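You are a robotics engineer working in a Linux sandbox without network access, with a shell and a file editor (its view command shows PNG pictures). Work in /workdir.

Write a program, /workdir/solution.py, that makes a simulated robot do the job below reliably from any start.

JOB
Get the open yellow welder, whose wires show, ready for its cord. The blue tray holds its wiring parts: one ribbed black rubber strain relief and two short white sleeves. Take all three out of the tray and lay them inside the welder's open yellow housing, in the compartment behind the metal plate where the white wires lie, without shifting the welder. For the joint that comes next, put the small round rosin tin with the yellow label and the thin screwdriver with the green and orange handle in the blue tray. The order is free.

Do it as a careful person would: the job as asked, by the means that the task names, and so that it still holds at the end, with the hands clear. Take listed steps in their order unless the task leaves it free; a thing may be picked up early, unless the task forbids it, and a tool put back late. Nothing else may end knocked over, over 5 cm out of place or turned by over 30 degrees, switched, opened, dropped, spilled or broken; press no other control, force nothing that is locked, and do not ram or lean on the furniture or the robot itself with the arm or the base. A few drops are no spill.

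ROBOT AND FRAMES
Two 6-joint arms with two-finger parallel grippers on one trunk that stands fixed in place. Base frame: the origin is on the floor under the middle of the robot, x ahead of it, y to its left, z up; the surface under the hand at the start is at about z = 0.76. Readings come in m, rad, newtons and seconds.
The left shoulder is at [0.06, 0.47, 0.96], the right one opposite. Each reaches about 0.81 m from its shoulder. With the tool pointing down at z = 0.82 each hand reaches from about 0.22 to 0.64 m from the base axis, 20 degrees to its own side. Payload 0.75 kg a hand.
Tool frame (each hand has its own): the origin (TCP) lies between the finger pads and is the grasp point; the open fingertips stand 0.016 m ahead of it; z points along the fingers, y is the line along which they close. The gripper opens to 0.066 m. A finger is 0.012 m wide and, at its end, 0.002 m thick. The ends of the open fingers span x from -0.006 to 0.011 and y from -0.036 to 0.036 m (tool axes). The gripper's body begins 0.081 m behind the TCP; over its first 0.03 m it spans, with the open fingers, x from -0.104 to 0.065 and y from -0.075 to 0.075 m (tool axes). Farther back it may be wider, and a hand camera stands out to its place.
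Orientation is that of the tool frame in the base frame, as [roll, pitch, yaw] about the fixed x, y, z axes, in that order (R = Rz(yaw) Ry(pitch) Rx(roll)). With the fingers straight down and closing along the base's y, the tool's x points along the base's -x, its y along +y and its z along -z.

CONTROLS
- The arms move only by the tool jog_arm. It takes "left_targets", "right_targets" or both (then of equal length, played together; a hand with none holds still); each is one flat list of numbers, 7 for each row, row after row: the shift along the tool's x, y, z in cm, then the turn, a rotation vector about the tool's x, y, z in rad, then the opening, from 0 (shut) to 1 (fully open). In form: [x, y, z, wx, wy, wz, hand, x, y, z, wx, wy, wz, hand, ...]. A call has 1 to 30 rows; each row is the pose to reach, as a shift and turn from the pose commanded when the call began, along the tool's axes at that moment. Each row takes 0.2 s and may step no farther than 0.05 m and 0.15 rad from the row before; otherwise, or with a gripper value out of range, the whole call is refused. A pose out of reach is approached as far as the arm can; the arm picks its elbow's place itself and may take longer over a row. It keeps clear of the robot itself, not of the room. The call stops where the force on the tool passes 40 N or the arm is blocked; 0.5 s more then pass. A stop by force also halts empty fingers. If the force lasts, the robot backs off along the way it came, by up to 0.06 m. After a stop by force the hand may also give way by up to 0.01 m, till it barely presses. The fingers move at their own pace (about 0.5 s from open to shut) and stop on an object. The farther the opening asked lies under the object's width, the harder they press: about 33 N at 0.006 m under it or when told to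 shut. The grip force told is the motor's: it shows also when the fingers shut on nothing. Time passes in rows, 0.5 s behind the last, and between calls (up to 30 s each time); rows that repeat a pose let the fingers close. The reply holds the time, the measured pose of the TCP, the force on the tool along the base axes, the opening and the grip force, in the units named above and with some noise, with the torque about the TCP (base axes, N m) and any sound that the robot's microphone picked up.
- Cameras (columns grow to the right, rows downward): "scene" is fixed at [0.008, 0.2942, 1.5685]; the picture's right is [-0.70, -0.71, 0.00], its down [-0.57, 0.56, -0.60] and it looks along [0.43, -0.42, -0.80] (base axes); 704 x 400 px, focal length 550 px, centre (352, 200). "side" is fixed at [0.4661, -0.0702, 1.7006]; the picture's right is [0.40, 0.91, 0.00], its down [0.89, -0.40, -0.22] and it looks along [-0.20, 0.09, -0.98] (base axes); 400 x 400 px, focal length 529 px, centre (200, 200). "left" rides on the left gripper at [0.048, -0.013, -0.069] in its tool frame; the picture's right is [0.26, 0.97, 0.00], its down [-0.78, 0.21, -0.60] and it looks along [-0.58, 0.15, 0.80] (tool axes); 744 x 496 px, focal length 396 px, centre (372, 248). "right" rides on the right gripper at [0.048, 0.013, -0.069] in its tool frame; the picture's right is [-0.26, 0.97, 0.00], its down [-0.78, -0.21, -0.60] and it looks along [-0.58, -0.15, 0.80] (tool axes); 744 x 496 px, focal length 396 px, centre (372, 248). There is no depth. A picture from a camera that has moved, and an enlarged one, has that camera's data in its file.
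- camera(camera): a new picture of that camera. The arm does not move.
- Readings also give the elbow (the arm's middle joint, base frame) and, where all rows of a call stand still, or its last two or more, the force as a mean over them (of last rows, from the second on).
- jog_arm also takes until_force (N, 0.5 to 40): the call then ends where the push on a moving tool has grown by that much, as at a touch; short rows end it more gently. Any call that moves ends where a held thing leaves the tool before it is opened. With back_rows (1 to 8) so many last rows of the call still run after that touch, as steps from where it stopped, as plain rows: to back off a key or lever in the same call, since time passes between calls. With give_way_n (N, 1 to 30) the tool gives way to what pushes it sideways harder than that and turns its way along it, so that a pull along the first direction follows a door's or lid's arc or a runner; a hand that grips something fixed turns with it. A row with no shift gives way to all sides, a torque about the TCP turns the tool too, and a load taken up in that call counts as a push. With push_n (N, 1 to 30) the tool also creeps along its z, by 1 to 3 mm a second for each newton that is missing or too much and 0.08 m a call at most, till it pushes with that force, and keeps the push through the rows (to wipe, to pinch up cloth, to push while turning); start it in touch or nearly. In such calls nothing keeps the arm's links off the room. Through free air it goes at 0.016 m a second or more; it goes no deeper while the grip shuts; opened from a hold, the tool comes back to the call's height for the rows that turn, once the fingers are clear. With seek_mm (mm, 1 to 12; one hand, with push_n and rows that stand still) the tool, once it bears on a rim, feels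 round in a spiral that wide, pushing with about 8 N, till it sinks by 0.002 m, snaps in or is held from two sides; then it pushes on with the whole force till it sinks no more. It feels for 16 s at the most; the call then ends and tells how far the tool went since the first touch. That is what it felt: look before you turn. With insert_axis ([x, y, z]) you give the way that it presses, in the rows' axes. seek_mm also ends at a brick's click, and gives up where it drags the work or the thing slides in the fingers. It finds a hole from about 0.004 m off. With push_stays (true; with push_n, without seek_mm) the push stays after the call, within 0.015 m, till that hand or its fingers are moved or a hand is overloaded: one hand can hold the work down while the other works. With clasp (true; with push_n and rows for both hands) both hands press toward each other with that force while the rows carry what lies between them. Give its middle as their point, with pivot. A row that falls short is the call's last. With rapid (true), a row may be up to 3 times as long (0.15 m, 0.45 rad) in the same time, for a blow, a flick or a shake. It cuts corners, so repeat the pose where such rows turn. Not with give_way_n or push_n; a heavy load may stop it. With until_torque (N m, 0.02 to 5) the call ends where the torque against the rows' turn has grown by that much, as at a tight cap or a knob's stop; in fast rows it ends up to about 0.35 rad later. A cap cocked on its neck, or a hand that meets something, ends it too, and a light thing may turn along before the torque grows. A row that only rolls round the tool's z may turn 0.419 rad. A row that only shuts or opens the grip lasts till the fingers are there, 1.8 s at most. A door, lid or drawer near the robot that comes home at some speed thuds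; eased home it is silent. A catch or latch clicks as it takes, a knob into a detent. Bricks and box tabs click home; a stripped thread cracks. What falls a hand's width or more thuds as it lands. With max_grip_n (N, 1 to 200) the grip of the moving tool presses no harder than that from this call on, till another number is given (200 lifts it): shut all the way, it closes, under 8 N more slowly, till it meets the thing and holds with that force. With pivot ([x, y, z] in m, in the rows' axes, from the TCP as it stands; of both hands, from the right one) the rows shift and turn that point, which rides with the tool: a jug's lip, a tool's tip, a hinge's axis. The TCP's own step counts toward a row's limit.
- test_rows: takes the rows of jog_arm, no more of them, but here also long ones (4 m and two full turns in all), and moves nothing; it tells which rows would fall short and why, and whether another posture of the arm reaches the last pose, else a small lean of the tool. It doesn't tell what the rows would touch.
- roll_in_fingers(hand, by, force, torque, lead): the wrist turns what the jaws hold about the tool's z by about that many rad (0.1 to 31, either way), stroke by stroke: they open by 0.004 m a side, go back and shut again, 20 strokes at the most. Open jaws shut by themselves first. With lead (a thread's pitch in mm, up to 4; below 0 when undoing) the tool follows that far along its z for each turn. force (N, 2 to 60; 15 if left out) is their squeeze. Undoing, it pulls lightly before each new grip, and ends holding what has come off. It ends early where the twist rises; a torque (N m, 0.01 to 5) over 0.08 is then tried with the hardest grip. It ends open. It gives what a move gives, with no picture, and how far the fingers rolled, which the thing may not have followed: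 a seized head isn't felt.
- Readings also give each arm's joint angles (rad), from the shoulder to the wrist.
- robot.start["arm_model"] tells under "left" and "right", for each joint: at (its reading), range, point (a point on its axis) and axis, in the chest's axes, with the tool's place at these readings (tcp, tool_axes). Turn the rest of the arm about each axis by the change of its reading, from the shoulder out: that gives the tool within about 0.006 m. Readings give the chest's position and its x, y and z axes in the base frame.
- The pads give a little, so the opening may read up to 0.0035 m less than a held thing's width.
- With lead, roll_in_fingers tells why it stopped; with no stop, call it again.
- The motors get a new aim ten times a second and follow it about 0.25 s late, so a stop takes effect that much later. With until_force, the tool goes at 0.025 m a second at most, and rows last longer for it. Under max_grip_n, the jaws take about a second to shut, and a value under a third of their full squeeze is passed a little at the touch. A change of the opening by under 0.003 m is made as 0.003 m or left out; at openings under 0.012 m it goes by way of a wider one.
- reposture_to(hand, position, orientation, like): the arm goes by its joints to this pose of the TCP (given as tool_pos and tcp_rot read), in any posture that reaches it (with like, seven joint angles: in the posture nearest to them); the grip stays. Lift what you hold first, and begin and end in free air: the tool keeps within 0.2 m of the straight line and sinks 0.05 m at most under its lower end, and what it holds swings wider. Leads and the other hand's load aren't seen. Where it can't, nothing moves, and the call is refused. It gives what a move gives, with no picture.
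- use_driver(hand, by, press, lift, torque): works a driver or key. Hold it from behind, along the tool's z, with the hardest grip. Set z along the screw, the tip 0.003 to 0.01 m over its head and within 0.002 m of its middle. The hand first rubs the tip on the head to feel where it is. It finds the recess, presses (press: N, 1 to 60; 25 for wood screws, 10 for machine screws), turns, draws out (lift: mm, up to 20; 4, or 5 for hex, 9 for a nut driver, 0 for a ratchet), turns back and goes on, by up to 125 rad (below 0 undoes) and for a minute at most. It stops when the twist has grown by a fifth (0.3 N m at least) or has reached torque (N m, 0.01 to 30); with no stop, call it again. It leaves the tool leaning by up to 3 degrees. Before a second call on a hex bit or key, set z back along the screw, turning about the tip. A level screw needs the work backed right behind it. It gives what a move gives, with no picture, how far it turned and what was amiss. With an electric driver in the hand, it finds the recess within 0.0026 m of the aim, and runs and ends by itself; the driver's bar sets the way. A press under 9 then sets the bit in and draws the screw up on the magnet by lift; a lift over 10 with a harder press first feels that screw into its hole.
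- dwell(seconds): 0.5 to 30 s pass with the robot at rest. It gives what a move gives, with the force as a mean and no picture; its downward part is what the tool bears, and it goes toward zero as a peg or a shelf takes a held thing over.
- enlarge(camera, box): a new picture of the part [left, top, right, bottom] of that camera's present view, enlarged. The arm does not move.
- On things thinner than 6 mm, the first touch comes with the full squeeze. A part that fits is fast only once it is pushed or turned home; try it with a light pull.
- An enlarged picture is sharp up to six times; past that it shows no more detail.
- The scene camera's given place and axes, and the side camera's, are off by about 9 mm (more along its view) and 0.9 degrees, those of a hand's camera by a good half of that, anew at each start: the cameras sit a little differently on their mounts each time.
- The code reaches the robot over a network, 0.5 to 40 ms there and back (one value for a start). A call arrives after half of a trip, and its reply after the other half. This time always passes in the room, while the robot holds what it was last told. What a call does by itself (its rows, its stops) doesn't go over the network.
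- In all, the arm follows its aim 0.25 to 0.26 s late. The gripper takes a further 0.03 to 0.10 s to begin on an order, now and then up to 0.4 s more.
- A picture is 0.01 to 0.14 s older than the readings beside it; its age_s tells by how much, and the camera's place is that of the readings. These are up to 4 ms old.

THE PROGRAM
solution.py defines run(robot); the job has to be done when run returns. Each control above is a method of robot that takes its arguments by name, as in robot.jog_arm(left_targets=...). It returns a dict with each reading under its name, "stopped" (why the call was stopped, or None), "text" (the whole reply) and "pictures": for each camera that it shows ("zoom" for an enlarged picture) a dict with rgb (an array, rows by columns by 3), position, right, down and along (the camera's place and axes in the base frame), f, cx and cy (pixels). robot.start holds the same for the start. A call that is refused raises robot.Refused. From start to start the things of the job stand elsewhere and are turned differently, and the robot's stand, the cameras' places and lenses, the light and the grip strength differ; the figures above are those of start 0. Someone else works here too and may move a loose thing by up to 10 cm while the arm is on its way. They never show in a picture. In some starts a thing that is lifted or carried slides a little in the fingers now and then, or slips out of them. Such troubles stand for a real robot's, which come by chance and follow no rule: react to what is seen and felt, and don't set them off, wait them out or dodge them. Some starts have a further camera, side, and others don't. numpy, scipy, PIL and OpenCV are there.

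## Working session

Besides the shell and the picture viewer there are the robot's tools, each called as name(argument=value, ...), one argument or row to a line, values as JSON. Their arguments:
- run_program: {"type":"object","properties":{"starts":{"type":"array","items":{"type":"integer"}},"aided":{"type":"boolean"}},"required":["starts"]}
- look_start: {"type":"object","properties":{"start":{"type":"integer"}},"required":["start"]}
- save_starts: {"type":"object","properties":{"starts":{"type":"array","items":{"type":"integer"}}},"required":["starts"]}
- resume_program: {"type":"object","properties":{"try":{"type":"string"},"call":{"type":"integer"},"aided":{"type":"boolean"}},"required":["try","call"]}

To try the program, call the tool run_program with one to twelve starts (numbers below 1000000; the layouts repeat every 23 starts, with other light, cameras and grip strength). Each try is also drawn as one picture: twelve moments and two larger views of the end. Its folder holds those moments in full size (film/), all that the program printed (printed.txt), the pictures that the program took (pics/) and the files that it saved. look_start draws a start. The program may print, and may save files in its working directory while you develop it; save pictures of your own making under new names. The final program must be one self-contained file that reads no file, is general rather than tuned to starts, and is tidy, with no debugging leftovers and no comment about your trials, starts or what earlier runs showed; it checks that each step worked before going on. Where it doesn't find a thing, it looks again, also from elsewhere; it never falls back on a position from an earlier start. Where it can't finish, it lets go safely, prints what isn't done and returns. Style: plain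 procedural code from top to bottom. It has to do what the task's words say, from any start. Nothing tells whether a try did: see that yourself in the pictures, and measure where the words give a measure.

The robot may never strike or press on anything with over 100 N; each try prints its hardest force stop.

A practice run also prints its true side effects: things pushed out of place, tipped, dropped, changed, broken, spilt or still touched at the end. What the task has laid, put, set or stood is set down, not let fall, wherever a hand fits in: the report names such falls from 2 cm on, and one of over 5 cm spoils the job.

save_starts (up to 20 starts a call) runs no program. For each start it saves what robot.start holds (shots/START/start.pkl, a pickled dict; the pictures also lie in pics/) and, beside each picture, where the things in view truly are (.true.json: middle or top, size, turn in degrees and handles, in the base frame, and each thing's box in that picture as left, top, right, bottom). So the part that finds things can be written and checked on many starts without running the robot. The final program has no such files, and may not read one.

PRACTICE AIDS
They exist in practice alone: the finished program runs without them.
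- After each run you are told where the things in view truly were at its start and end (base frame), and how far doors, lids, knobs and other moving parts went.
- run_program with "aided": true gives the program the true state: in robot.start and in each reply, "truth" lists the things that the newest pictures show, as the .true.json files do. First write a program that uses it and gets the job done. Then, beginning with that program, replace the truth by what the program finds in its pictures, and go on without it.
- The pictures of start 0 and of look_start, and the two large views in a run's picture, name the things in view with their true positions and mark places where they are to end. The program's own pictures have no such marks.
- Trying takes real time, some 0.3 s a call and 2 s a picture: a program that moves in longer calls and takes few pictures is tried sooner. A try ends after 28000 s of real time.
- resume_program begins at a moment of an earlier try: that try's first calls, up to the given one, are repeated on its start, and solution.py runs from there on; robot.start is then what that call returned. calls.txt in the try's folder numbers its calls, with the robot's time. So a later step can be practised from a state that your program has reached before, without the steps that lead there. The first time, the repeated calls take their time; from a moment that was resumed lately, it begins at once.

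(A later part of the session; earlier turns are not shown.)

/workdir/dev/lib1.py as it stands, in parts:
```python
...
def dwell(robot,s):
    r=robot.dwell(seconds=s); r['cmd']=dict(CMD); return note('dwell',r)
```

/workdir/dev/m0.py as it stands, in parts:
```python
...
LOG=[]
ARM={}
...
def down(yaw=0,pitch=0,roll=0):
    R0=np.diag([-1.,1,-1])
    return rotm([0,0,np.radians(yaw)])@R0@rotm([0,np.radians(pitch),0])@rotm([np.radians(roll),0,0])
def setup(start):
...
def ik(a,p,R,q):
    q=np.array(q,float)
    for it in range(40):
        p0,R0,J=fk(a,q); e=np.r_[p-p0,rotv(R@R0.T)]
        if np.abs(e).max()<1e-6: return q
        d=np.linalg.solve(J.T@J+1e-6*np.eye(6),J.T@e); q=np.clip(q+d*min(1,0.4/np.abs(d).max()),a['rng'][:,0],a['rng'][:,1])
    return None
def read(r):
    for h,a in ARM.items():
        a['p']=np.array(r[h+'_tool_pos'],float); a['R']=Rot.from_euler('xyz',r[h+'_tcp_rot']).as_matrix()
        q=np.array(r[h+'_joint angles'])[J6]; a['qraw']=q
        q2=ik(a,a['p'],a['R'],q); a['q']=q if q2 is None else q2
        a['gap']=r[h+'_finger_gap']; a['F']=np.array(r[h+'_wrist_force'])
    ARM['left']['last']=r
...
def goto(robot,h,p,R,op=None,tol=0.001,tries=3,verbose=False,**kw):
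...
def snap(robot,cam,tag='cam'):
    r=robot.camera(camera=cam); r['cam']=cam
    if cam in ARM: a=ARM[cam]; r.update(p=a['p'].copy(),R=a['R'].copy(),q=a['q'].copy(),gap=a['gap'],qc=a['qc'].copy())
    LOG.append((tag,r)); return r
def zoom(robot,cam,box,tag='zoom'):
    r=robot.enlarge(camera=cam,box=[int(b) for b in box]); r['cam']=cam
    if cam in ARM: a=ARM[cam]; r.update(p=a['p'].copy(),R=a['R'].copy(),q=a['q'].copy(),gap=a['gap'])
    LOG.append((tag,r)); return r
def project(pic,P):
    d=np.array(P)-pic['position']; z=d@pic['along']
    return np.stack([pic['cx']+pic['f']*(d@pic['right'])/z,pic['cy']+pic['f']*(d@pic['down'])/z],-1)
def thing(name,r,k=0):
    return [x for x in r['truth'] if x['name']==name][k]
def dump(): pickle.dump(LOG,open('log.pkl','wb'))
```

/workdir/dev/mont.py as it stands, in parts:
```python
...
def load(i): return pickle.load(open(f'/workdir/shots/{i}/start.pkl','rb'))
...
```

View /workdir/view/a.png

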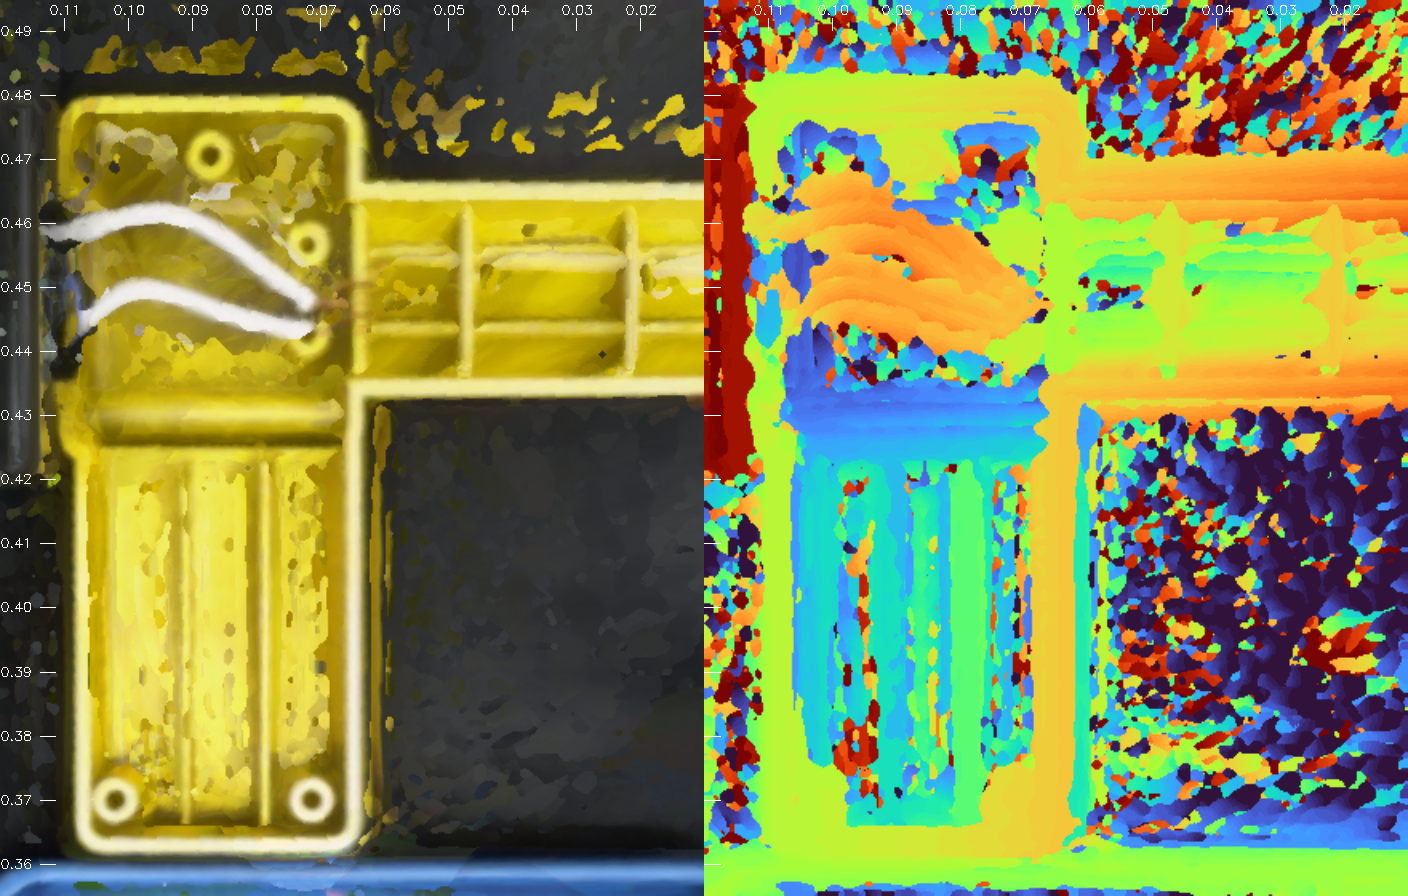

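```bash
cd /workdir; python3 -c "
import cv2
a=cv2.imread('runs/005_start2/film.png'); print(a.shape)
h=a.shape[0]; cv2.imwrite('view/a.png',a[int(h*0.5):])"
```

```text
(1000, 1280, 3)
```

View /workdir/view/a.png

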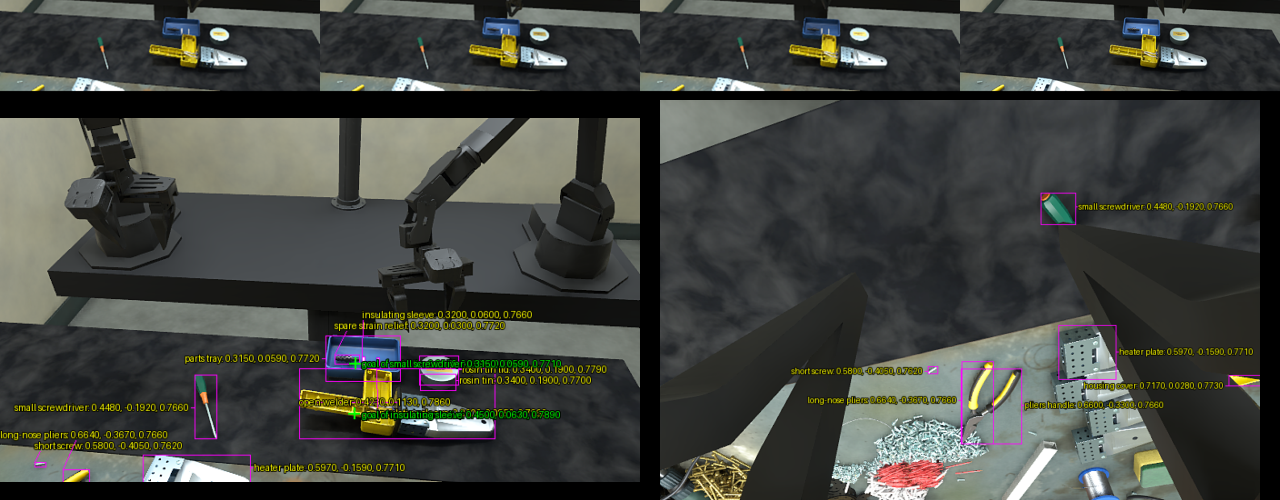

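```bash
cd /workdir; cat > dev/e4.py <<'E'
def run(robot):
    st=robot.start; LOG.append(('start',st)); setup(st)
    pic=st['pictures']['scene']
    goto(robot,'right',[0.33,-0.3,1.0],down())
    p=np.array([0.52,0.36,0.93]); v=p+[0,0,0.04]-pic['position']; v/=np.linalg.norm(v)
    z=np.array([0,0,-1.]); z-=v*(z@v); z/=np.linalg.norm(z)
    for x,op in [(v,1),(v,0),(np.cross(v,z),0),(np.cross(v,z),1)]:
        R=np.c_[x,np.cross(z,x),z]
        goto(robot,'left',p,R,op=op,verbose=True); robot.dwell(seconds=1)
        u=project(pic,p-z*0.04)
        zoom(robot,'scene',[u[0]-110,u[1]-62,u[0]+110,u[1]+62])
    t=np.array(thing('parts tray',st)['centre'])
    for op in (1,0.5,0.25,0):
        goto(robot,'left',t+[0,0.03,0.04],down(),op=op); read(robot.dwell(seconds=1)); snap(robot,'left'); print(ARM['left']['gap'])
    dump()
E
cat dev/m0.py dev/e4.py > solution.py
```

```text
(no output)
```

run_program(
  starts=[2],
  aided=true,
)

```text
start 2: the program crashed; ended at 9 s after 7 calls; force stops 0; side effects: none; picture: runs/006_start2/film.png
truly, at the start (base frame, m): spare strain relief middle [0.32, 0.03, 0.772], turned -90.0 degrees; open welder middle [0.423, 0.113, 0.786], turned -90.0 degrees; insulating sleeve middle [0.32, 0.06, 0.766], turned 0.0 degrees; insulating sleeve middle [0.32, 0.085, 0.766], turned 0.0 degrees; rosin tin middle [0.34, 0.19, 0.77], turned -90.0 degrees; parts tray middle [0.315, 0.059, 0.772], turned -90.0 degrees; small screwdriver middle [0.448, -0.192, 0.766], turned 28.0 degrees; rosin tin lid middle [0.34, 0.19, 0.779], turned -90.0 degrees; heater plate middle [0.597, -0.159, 0.771], turned -92.0 degrees; short screw middle [0.585, 0.16, 0.762], turned 20.0 degrees; housing cover middle [0.648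, 0.194, 0.808], turned -86.0 degrees; heater plate middle [0.666, -0.177, 0.771], turned -91.0 degrees; closed welder middle [0.644, 0.268, 0.786], turned -86.0 degrees; short screw middle [0.61, 0.44, 0.762], turned 160.0 degrees; short screw middle [0.58, -0.405, 0.762], turned -70.0 degrees
truly, at the end (base frame, m): spare strain relief middle [0.32, 0.03, 0.772], turned -90.0 degrees; open welder middle [0.423, 0.113, 0.786], turned -90.0 degrees; insulating sleeve middle [0.32, 0.06, 0.766], turned 0.0 degrees; insulating sleeve middle [0.32, 0.085, 0.766], turned 0.0 degrees; rosin tin middle [0.34, 0.19, 0.77], turned -90.0 degrees; parts tray middle [0.315, 0.059, 0.772], turned -90.0 degrees; small screwdriver middle [0.448, -0.192, 0.766], turned 28.0 degrees; short screw middle [0.61, 0.44, 0.762], turned 160.0 degrees; closed welder middle [0.644, 0.268, 0.786], turned -86.0 degrees; housing cover middle [0.648, 0.194, 0.808], turned -86.0 degrees; short screw middle [0.585, 0.16, 0.762], turned 20.0 degrees; rosin tin lid middle [0.34, 0.19, 0.779], turned -90.0 degrees; parts scale tare button middle [0.824, 0.355, 0.779], slid to -0.0 (shut 0.0, open 0.002); short screw middle [0.58, -0.405, 0.762], turned -70.0 degrees; heater plate middle [0.597, -0.159, 0.771], turned -92.0 degrees; housing cover middle [0.717, 0.028, 0.773], turned -82.0 degrees
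truly, parts that move: pliers handle turns from 0 (shut) to 28 (open) degrees: 0 at the start, 0 to 0 on the way, 0 at the end; parts scale tare button slides from 0 (shut) to 2 (open) mm: -0 at the start, -0 to -0 on the way, -0 at the end
left [-3.3  0.  -3. ] [-0.5 -0.9 -0.3] [ 1.3 -0.5  4.9] [-0.2 -0.5 -0.2] lo [ -2. -29. -12. -28.  -2.  18.] hi [  4.  13.   1. -21.   4.  25.]
Traceback (most recent call last):
  File "solution.py", line 121, in run
    zoom(robot,'scene',[u[0]-110,u[1]-62,u[0]+110,u[1]+62])
    ~~~~^^^^^^^^^^^^^^^^^^^^^^^^^^^^^^^^^^^^^^^^^^^^^^^^^^^
  File "solution.py", line 102, in zoom
    r=robot.enlarge(camera=cam,box=[int(b) for b in box]); r['cam']=cam
Refused: 784 is not a number from 0 to 704
```

```bash
cd /workdir; python3 - <<'E'
import pickle,numpy as np,cv2,glob
d=sorted(glob.glob('/workdir/runs/*'))[-1]
L=pickle.load(open(d+'/log.pkl','rb'))
z=[]
for t,r in L:
    if t!='zoom': continue
    p=r['pictures']['zoom']; a=(255*(p['rgb']/255.)**0.5).astype(np.uint8); dist=(r['p']-r['R'][:,2]*0.04-p['position'])@p['along']; s=p['f']/dist/1000
    a=cv2.resize(a,None,fx=3/s,fy=3/s); b=np.zeros((450,750,3),np.uint8); b[:a.shape[0],:a.shape[1]]=a[:450,:750]
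    for k in range(0,750,30): b[:8,k]=255
    for k in range(0,450,30): b[k,:8]=255
    z.append(b)
cv2.imwrite('/workdir/view/a.png',np.vstack([np.hstack(z[:2]),np.hstack(z[2:])])[...,::-1])
c=[(255*(r['pictures']['left']['rgb']/255.)**0.6).astype(np.uint8) for t,r in L if t=='cam']
cv2.imwrite('/workdir/view/b.png',np.vstack([np.hstack(c[k:k+2]) for k in (0,2)])[...,::-1])
E
```

```text
Traceback (most recent call last):
  File "<stdin>", line 3, in <module>
FileNotFoundError: [Errno 2] No such file or directory: '/workdir/runs/006_start2/log.pkl'
```

View /workdir/view/a.png

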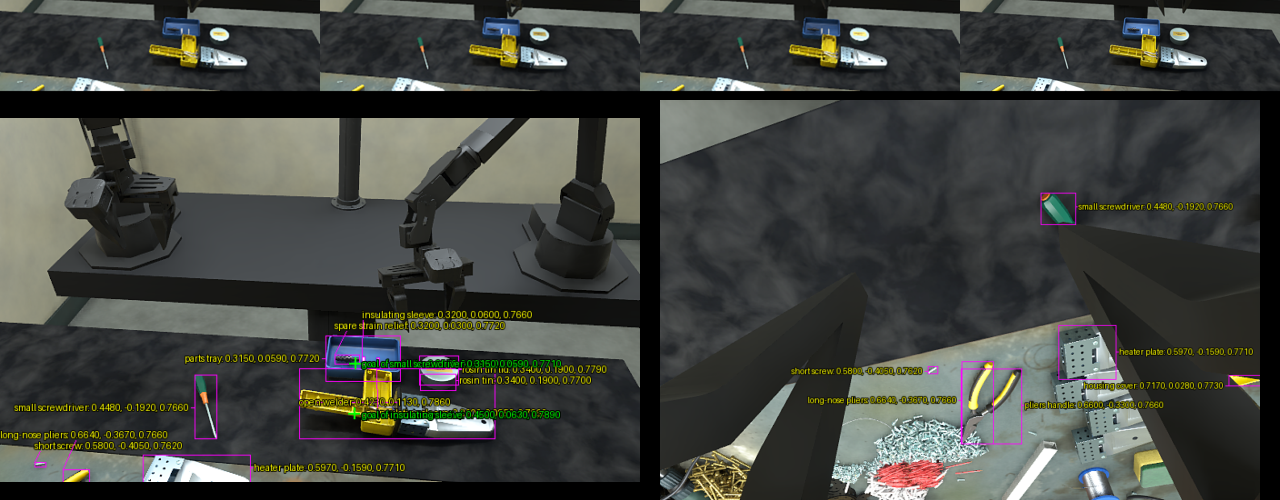

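View /workdir/view/b.png

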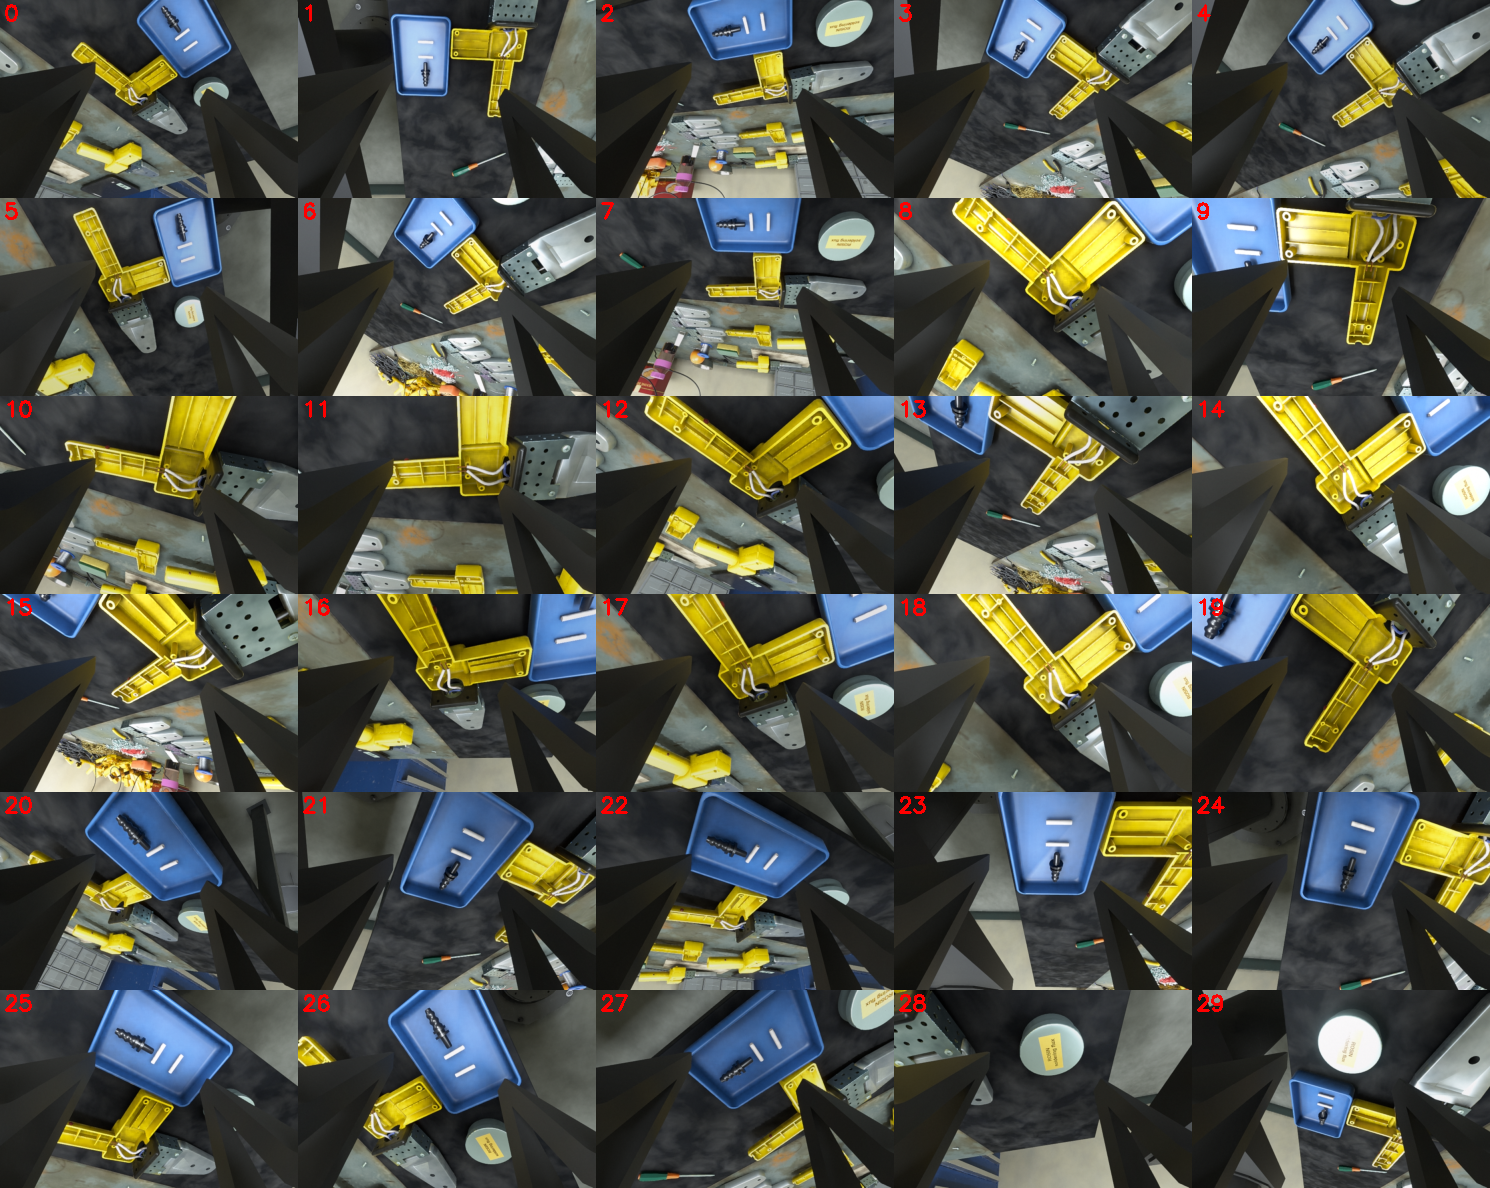

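```bash
cd /workdir; cat >> dev/m0.py <<'E'
def repost(robot,h,p,R):
    a=ARM[h]; q=ik(a,np.array(p,float),R,a['q'])
    like=[float(x) for x in np.insert(q,2,0)]
    r=robot.reposture_to(hand=h,position=[float(x) for x in p],orientation=[float(x) for x in Rot.from_matrix(R).as_euler('xyz')],like=like)
    read(r); a['qc']=q; print('repost',r['time'],((a['qc']-a['q'])*1e3).round(1),r['stopped']); return r
E
cat > dev/e4.py <<'E'
def run(robot):
    st=robot.start; LOG.append(('start',st)); setup(st)
    pic=st['pictures']['scene']
    repost(robot,'right',[0.33,-0.3,1.0],down())
    repost(robot,'left',[0.38,0.2,1.0],down())
    p=np.array([0.52,0.24,0.90]); v=p+[0,0,0.04]-pic['position']; v/=np.linalg.norm(v)
    z=np.array([0,0,-1.]); z-=v*(z@v); z/=np.linalg.norm(z)
    for x,op in [(v,1),(v,0),(np.cross(v,z),0),(np.cross(v,z),1)]:
        R=np.c_[x,np.cross(z,x),z]
        goto(robot,'left',p,R,op=op,verbose=True); robot.dwell(seconds=1)
        u=project(pic,p-z*0.04); u=np.clip(u,[110,62],[594,338])
        zoom(robot,'scene',[u[0]-110,u[1]-62,u[0]+110,u[1]+62])
        LOG[-1][1].update(p=ARM['left']['p'].copy(),R=ARM['left']['R'].copy())
    t=np.array(thing('parts tray',st)['centre'])
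    goto(robot,'left',t+[0,0.03,0.14],down(),verbose=True)
    for op in (1,0.5,0.25,0):
        goto(robot,'left',t+[0,0.03,0.04],down(),op=op,verbose=True); read(robot.dwell(seconds=1)); snap(robot,'left'); print(ARM['left']['gap'])
    dump()
E
cat dev/m0.py dev/e4.py > solution.py
```

```text
(no output)
```

run_program(
  starts=[2],
  aided=true,
)

```text
start 2: the program ran to its end; ended at 42 s after 39 calls; force stops 0; side effects: none; picture: runs/007_start2/film.png
truly, at the start (base frame, m): spare strain relief middle [0.32, 0.03, 0.772], turned -90.0 degrees; open welder middle [0.423, 0.113, 0.786], turned -90.0 degrees; insulating sleeve middle [0.32, 0.06, 0.766], turned 0.0 degrees; insulating sleeve middle [0.32, 0.085, 0.766], turned 0.0 degrees; rosin tin middle [0.34, 0.19, 0.77], turned -90.0 degrees; parts tray middle [0.315, 0.059, 0.772], turned -90.0 degrees; small screwdriver middle [0.448, -0.192, 0.766], turned 28.0 degrees; rosin tin lid middle [0.34, 0.19, 0.779], turned -90.0 degrees; heater plate middle [0.597, -0.159, 0.771], turned -92.0 degrees; short screw middle [0.585, 0.16, 0.762], turned 20.0 degrees; housing cover middle [0.648, 0.194, 0.808], turned -86.0 degrees; heater plate middle [0.666, -0.177, 0.771], turned -91.0 degrees; closed welder middle [0.644, 0.268, 0.786], turned -86.0 degrees; short screw middle [0.61, 0.44, 0.762], turned 160.0 degrees; short screw middle [0.58, -0.405, 0.762], turned -70.0 degrees
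truly, at the end (base frame, m): spare strain relief middle [0.316, 0.03, 0.771], turned -90.0 degrees; open welder middle [0.423, 0.113, 0.786], turned -90.0 degrees; insulating sleeve middle [0.32, 0.061, 0.766], turned 0.0 degrees; insulating sleeve middle [0.322, 0.118, 0.766], turned 0.0 degrees; rosin tin middle [0.34, 0.19, 0.77], turned -90.0 degrees; parts tray middle [0.315, 0.059, 0.772], turned -90.0 degrees; small screwdriver middle [0.448, -0.192, 0.766], turned 28.0 degrees; rosin tin lid middle [0.34, 0.19, 0.779], turned -90.0 degrees; short screw middle [0.58, -0.405, 0.762], turned -70.0 degrees; heater plate middle [0.597, -0.159, 0.771], turned -92.0 degrees; long-nose pliers middle [0.664, -0.367, 0.766], turned -35.0 degrees; housing cover middle [0.717, 0.028, 0.773], turned -82.0 degrees; pliers handle middle [0.66, -0.33, 0.766], turned to 0.0 degrees (shut 0.0, open 28.0); heater plate middle [0.666, -0.177, 0.771], turned -91.0 degrees; short screw middle [0.669, -0.459, 0.762], turned -94.0 degrees
truly, parts that move: pliers handle turns from 0 (shut) to 28 (open) degrees: 0 at the start, 0 to 0 on the way, 0 at the end; parts scale tare button slides from 0 (shut) to 2 (open) mm: -0 at the start, -0 to -0 on the way, -0 at the end
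repost 1.3 [ -3.6 -31.    4.2   0.4  -1.8   0.1] None
repost 2.2 [-4.1  0.5 -0.1  1.4 -4.3 -4.9] None
left [-2.7  2.6 -9.3] [-1.3  0.7 -1.6] [-0.2  0.1  0.2] [-0.   0.1  0.1] lo [ -1. -40. -13. -17.  -7.  16.] hi [  4.  -0.   4. -16.   1.  19.]
left [ 0.5 -0.7 -0.5] [-0.1 -0.2  0.1] lo [ -2. -41. -13.   1.  -4.   5.] hi [ 2. -2.  4. -6.  3. -0.]
left [ 0.7 -0.5 -0.4] [ 0.3 -0.  -0.2] lo [ -2. -41. -13.   2.  -4.   6.] hi [ 2. -2.  4. -4.  3.  2.]
left [-0.4  1.5 -0.2] [-1.1  0.4 -0.3] [-0.4 -0.2 -0.7] [-0.2  0.3 -0. ] lo [ -1. -40. -13.  -1.  -5.   6.] hi [ 3. -2.  4. -9.  2.  2.]
left [-0.1 -0.4 -1.5] [ 0.9 -1.5  0.9] [-0.3  0.6 -1.9] [0.2 0.1 0.1] lo [ -4. -41. -11.   6.  -3.  -9.] hi [-2. -3.  4.  3.  4. -7.]
left [-0.5  1.5 -2.5] [-0.7  0.8 -1.2] [-0.7  0.7 -1.1] [ 0.1  0.4 -0. ] lo [ -4. -41. -14.   5.  -1.  -5.] hi [-2. -5. -0.  2.  5. -5.]
0.0658
left [-0.3 -0.1 -0.8] [ 0.   0.4 -0. ] lo [ -4. -41. -11.   5.  -1.  -5.] hi [-2. -5.  1.  2.  5. -5.]
0.0328
left [-0.2  0.2 -1.3] [-0.7  1.1 -1.5] [-0.6  1.  -1.2] [0.1 0.3 0. ] lo [ -4. -41. -11.   2.  -1.  -3.] hi [-2. -5.  1. -0.  5. -2.]
0.0168
left [-0.6  1.  -1.2] [-0.6  1.  -1.2] [-0.6  1.  -1.2] [0.1 0.3 0. ] lo [ -4. -41. -11.   2.  -1.  -3.] hi [-2. -5.  1. -0.  5. -2.]
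0.0
```

```bash
cd /workdir; python3 - <<'E'
import pickle,numpy as np,cv2,glob
d=sorted(glob.glob('/workdir/runs/*'))[-1]
L=pickle.load(open(d+'/log.pkl','rb'))
z=[]
for t,r in L:
    if t!='zoom': continue
    p=r['pictures']['zoom']; a=(255*(p['rgb']/255.)**0.5).astype(np.uint8); dist=(r['p']-r['R'][:,2]*0.04-p['position'])@p['along']; s=p['f']/dist/1000
    a=cv2.resize(a,None,fx=3/s,fy=3/s); b=np.zeros((450,750,3),np.uint8); b[:a.shape[0],:a.shape[1]]=a[:450,:750]
    for k in range(0,750,30): b[:8,k]=255
    for k in range(0,450,30): b[k,:8]=255
    z.append(b)
cv2.imwrite('/workdir/view/a.png',np.vstack([np.hstack(z[:2]),np.hstack(z[2:])])[...,::-1])
c=[(255*(r['pictures']['left']['rgb']/255.)**0.6).astype(np.uint8) for t,r in L if t=='cam']
cv2.imwrite('/workdir/view/b.png',np.vstack([np.hstack(c[k:k+2]) for k in (0,2)])[...,::-1])
E
```

```text
(no output)
```

View /workdir/view/a.png

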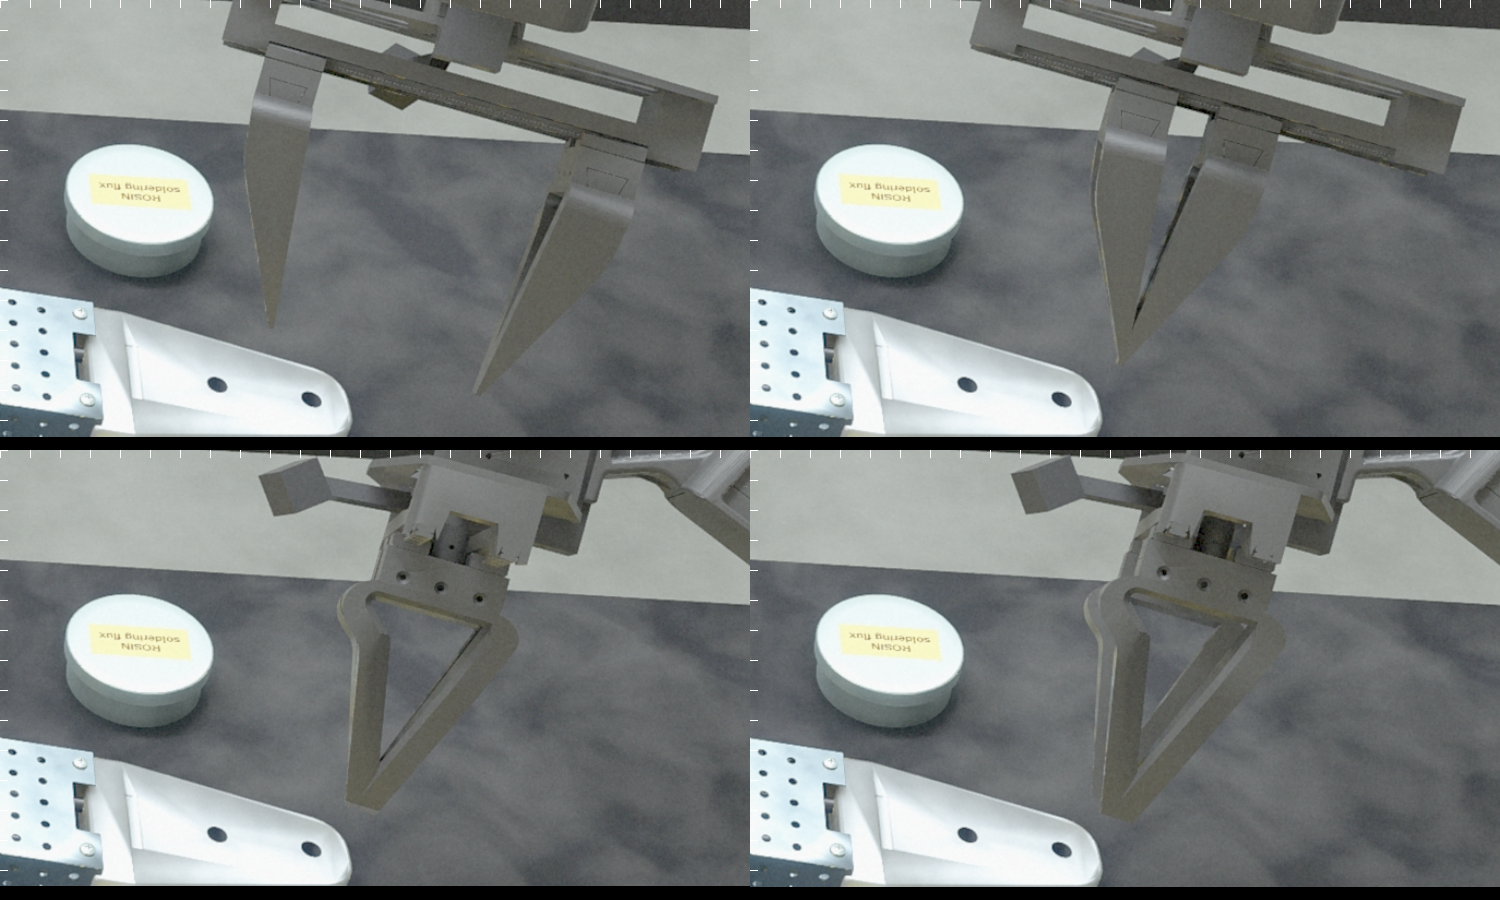

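View /workdir/view/b.png

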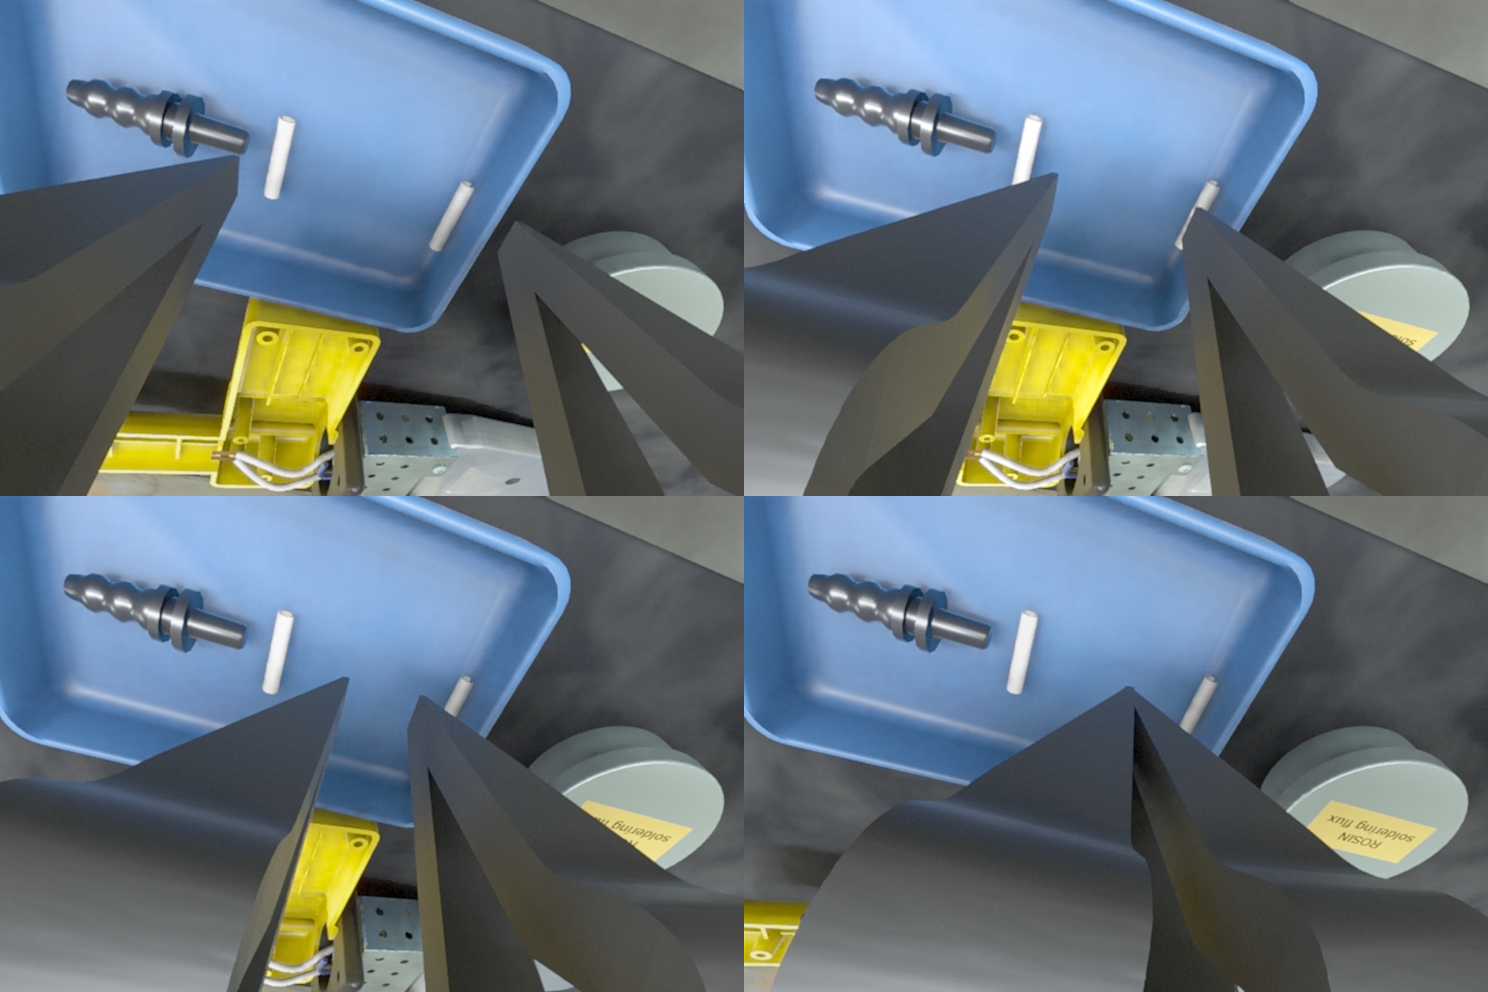

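```bash
cd /workdir; python3 - <<'E'
import pickle,numpy as np
L=pickle.load(open('runs/007_start2/log.pkl','rb'))
for t,r in L:
    s=[(x['centre']) for x in r.get('truth',[]) if x['name'] in('insulating sleeve','spare strain relief')]
    print(t,r.get('time'),r.get('left_tool_pos'),s)
E
```

```text
start 0.0 [0.3625, 0.2097, 1.0471] [[0.32, 0.03, 0.772], [0.32, 0.06, 0.766], [0.32, 0.085, 0.766]]
move 4.7 [0.5173, 0.2426, 0.8907] [[0.32, 0.03, 0.772], [0.32, 0.06, 0.766], [0.32, 0.085, 0.766]]
move 5.6 [0.5187, 0.2407, 0.8984] [[0.32, 0.03, 0.772], [0.32, 0.06, 0.766], [0.32, 0.085, 0.766]]
move 6.5 [0.5198, 0.2401, 0.9002] [[0.32, 0.03, 0.772], [0.32, 0.06, 0.766], [0.32, 0.085, 0.766]]
zoom None None [[0.32, 0.03, 0.772], [0.32, 0.06, 0.766], [0.32, 0.085, 0.766]]
move 9.0 [0.5205, 0.2393, 0.8995] [[0.32, 0.03, 0.772], [0.32, 0.06, 0.766], [0.32, 0.085, 0.766]]
zoom None None [[0.32, 0.03, 0.772], [0.32, 0.06, 0.766], [0.32, 0.085, 0.766]]
move 14.6 [0.5207, 0.2395, 0.8996] [[0.32, 0.03, 0.772], [0.32, 0.06, 0.766], [0.32, 0.085, 0.766]]
zoom None None [[0.32, 0.03, 0.772], [0.32, 0.06, 0.766], [0.32, 0.085, 0.766]]
move 17.1 [0.5196, 0.2415, 0.8998] [[0.32, 0.03, 0.772], [0.32, 0.06, 0.766], [0.32, 0.085, 0.766]]
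move 18.0 [0.5189, 0.2404, 0.8997] [[0.32, 0.03, 0.772], [0.32, 0.06, 0.766], [0.32, 0.085, 0.766]]
move 18.9 [0.5196, 0.2398, 0.8993] [[0.32, 0.03, 0.772], [0.32, 0.06, 0.766], [0.32, 0.085, 0.766]]
zoom None None [[0.32, 0.03, 0.772], [0.32, 0.06, 0.766], [0.32, 0.085, 0.766]]
move 23.9 [0.3149, 0.0886, 0.9105] [[0.32, 0.03, 0.772], [0.32, 0.06, 0.766], [0.32, 0.085, 0.766]]
move 24.8 [0.3159, 0.0875, 0.9129] [[0.32, 0.03, 0.772], [0.32, 0.06, 0.766], [0.32, 0.085, 0.766]]
move 25.8 [0.3147, 0.0896, 0.9101] [[0.32, 0.03, 0.772], [0.32, 0.06, 0.766], [0.32, 0.085, 0.766]]
move 27.5 [0.3145, 0.0905, 0.8095] [[0.316, 0.03, 0.771], [0.32, 0.061, 0.766], [0.322, 0.118, 0.766]]
move 28.4 [0.3143, 0.0898, 0.8108] [[0.316, 0.03, 0.771], [0.32, 0.061, 0.766], [0.322, 0.118, 0.766]]
move 29.3 [0.3143, 0.0897, 0.8109] [[0.316, 0.03, 0.771], [0.32, 0.061, 0.766], [0.322, 0.118, 0.766]]
cam None None [[0.316, 0.03, 0.771], [0.32, 0.061, 0.766], [0.322, 0.118, 0.766]]
move 31.7 [0.3147, 0.0889, 0.8112] [[0.316, 0.03, 0.771], [0.32, 0.061, 0.766], [0.322, 0.118, 0.766]]
cam None None [[0.316, 0.03, 0.771], [0.32, 0.061, 0.766], [0.322, 0.118, 0.766]]
move 34.2 [0.3148, 0.0892, 0.8107] [[0.316, 0.03, 0.771], [0.32, 0.061, 0.766], [0.322, 0.118, 0.766]]
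move 35.1 [0.3143, 0.0901, 0.8105] [[0.316, 0.03, 0.771], [0.32, 0.061, 0.766], [0.322, 0.118, 0.766]]
move 36.0 [0.3144, 0.09, 0.8108] [[0.316, 0.03, 0.771], [0.32, 0.061, 0.766], [0.322, 0.118, 0.766]]
cam None None [[0.316, 0.03, 0.771], [0.32, 0.061, 0.766], [0.322, 0.118, 0.766]]
move 38.4 [0.3144, 0.09, 0.8108] [[0.316, 0.03, 0.771], [0.32, 0.061, 0.766], [0.322, 0.118, 0.766]]
move 39.3 [0.3144, 0.09, 0.8108] [[0.316, 0.03, 0.771], [0.32, 0.061, 0.766], [0.322, 0.118, 0.766]]
move 40.2 [0.3144, 0.09, 0.8108] [[0.316, 0.03, 0.771], [0.32, 0.061, 0.766], [0.322, 0.118, 0.766]]
cam None None [[0.316, 0.03, 0.771], [0.32, 0.061, 0.766], [0.322, 0.118, 0.766]]
```

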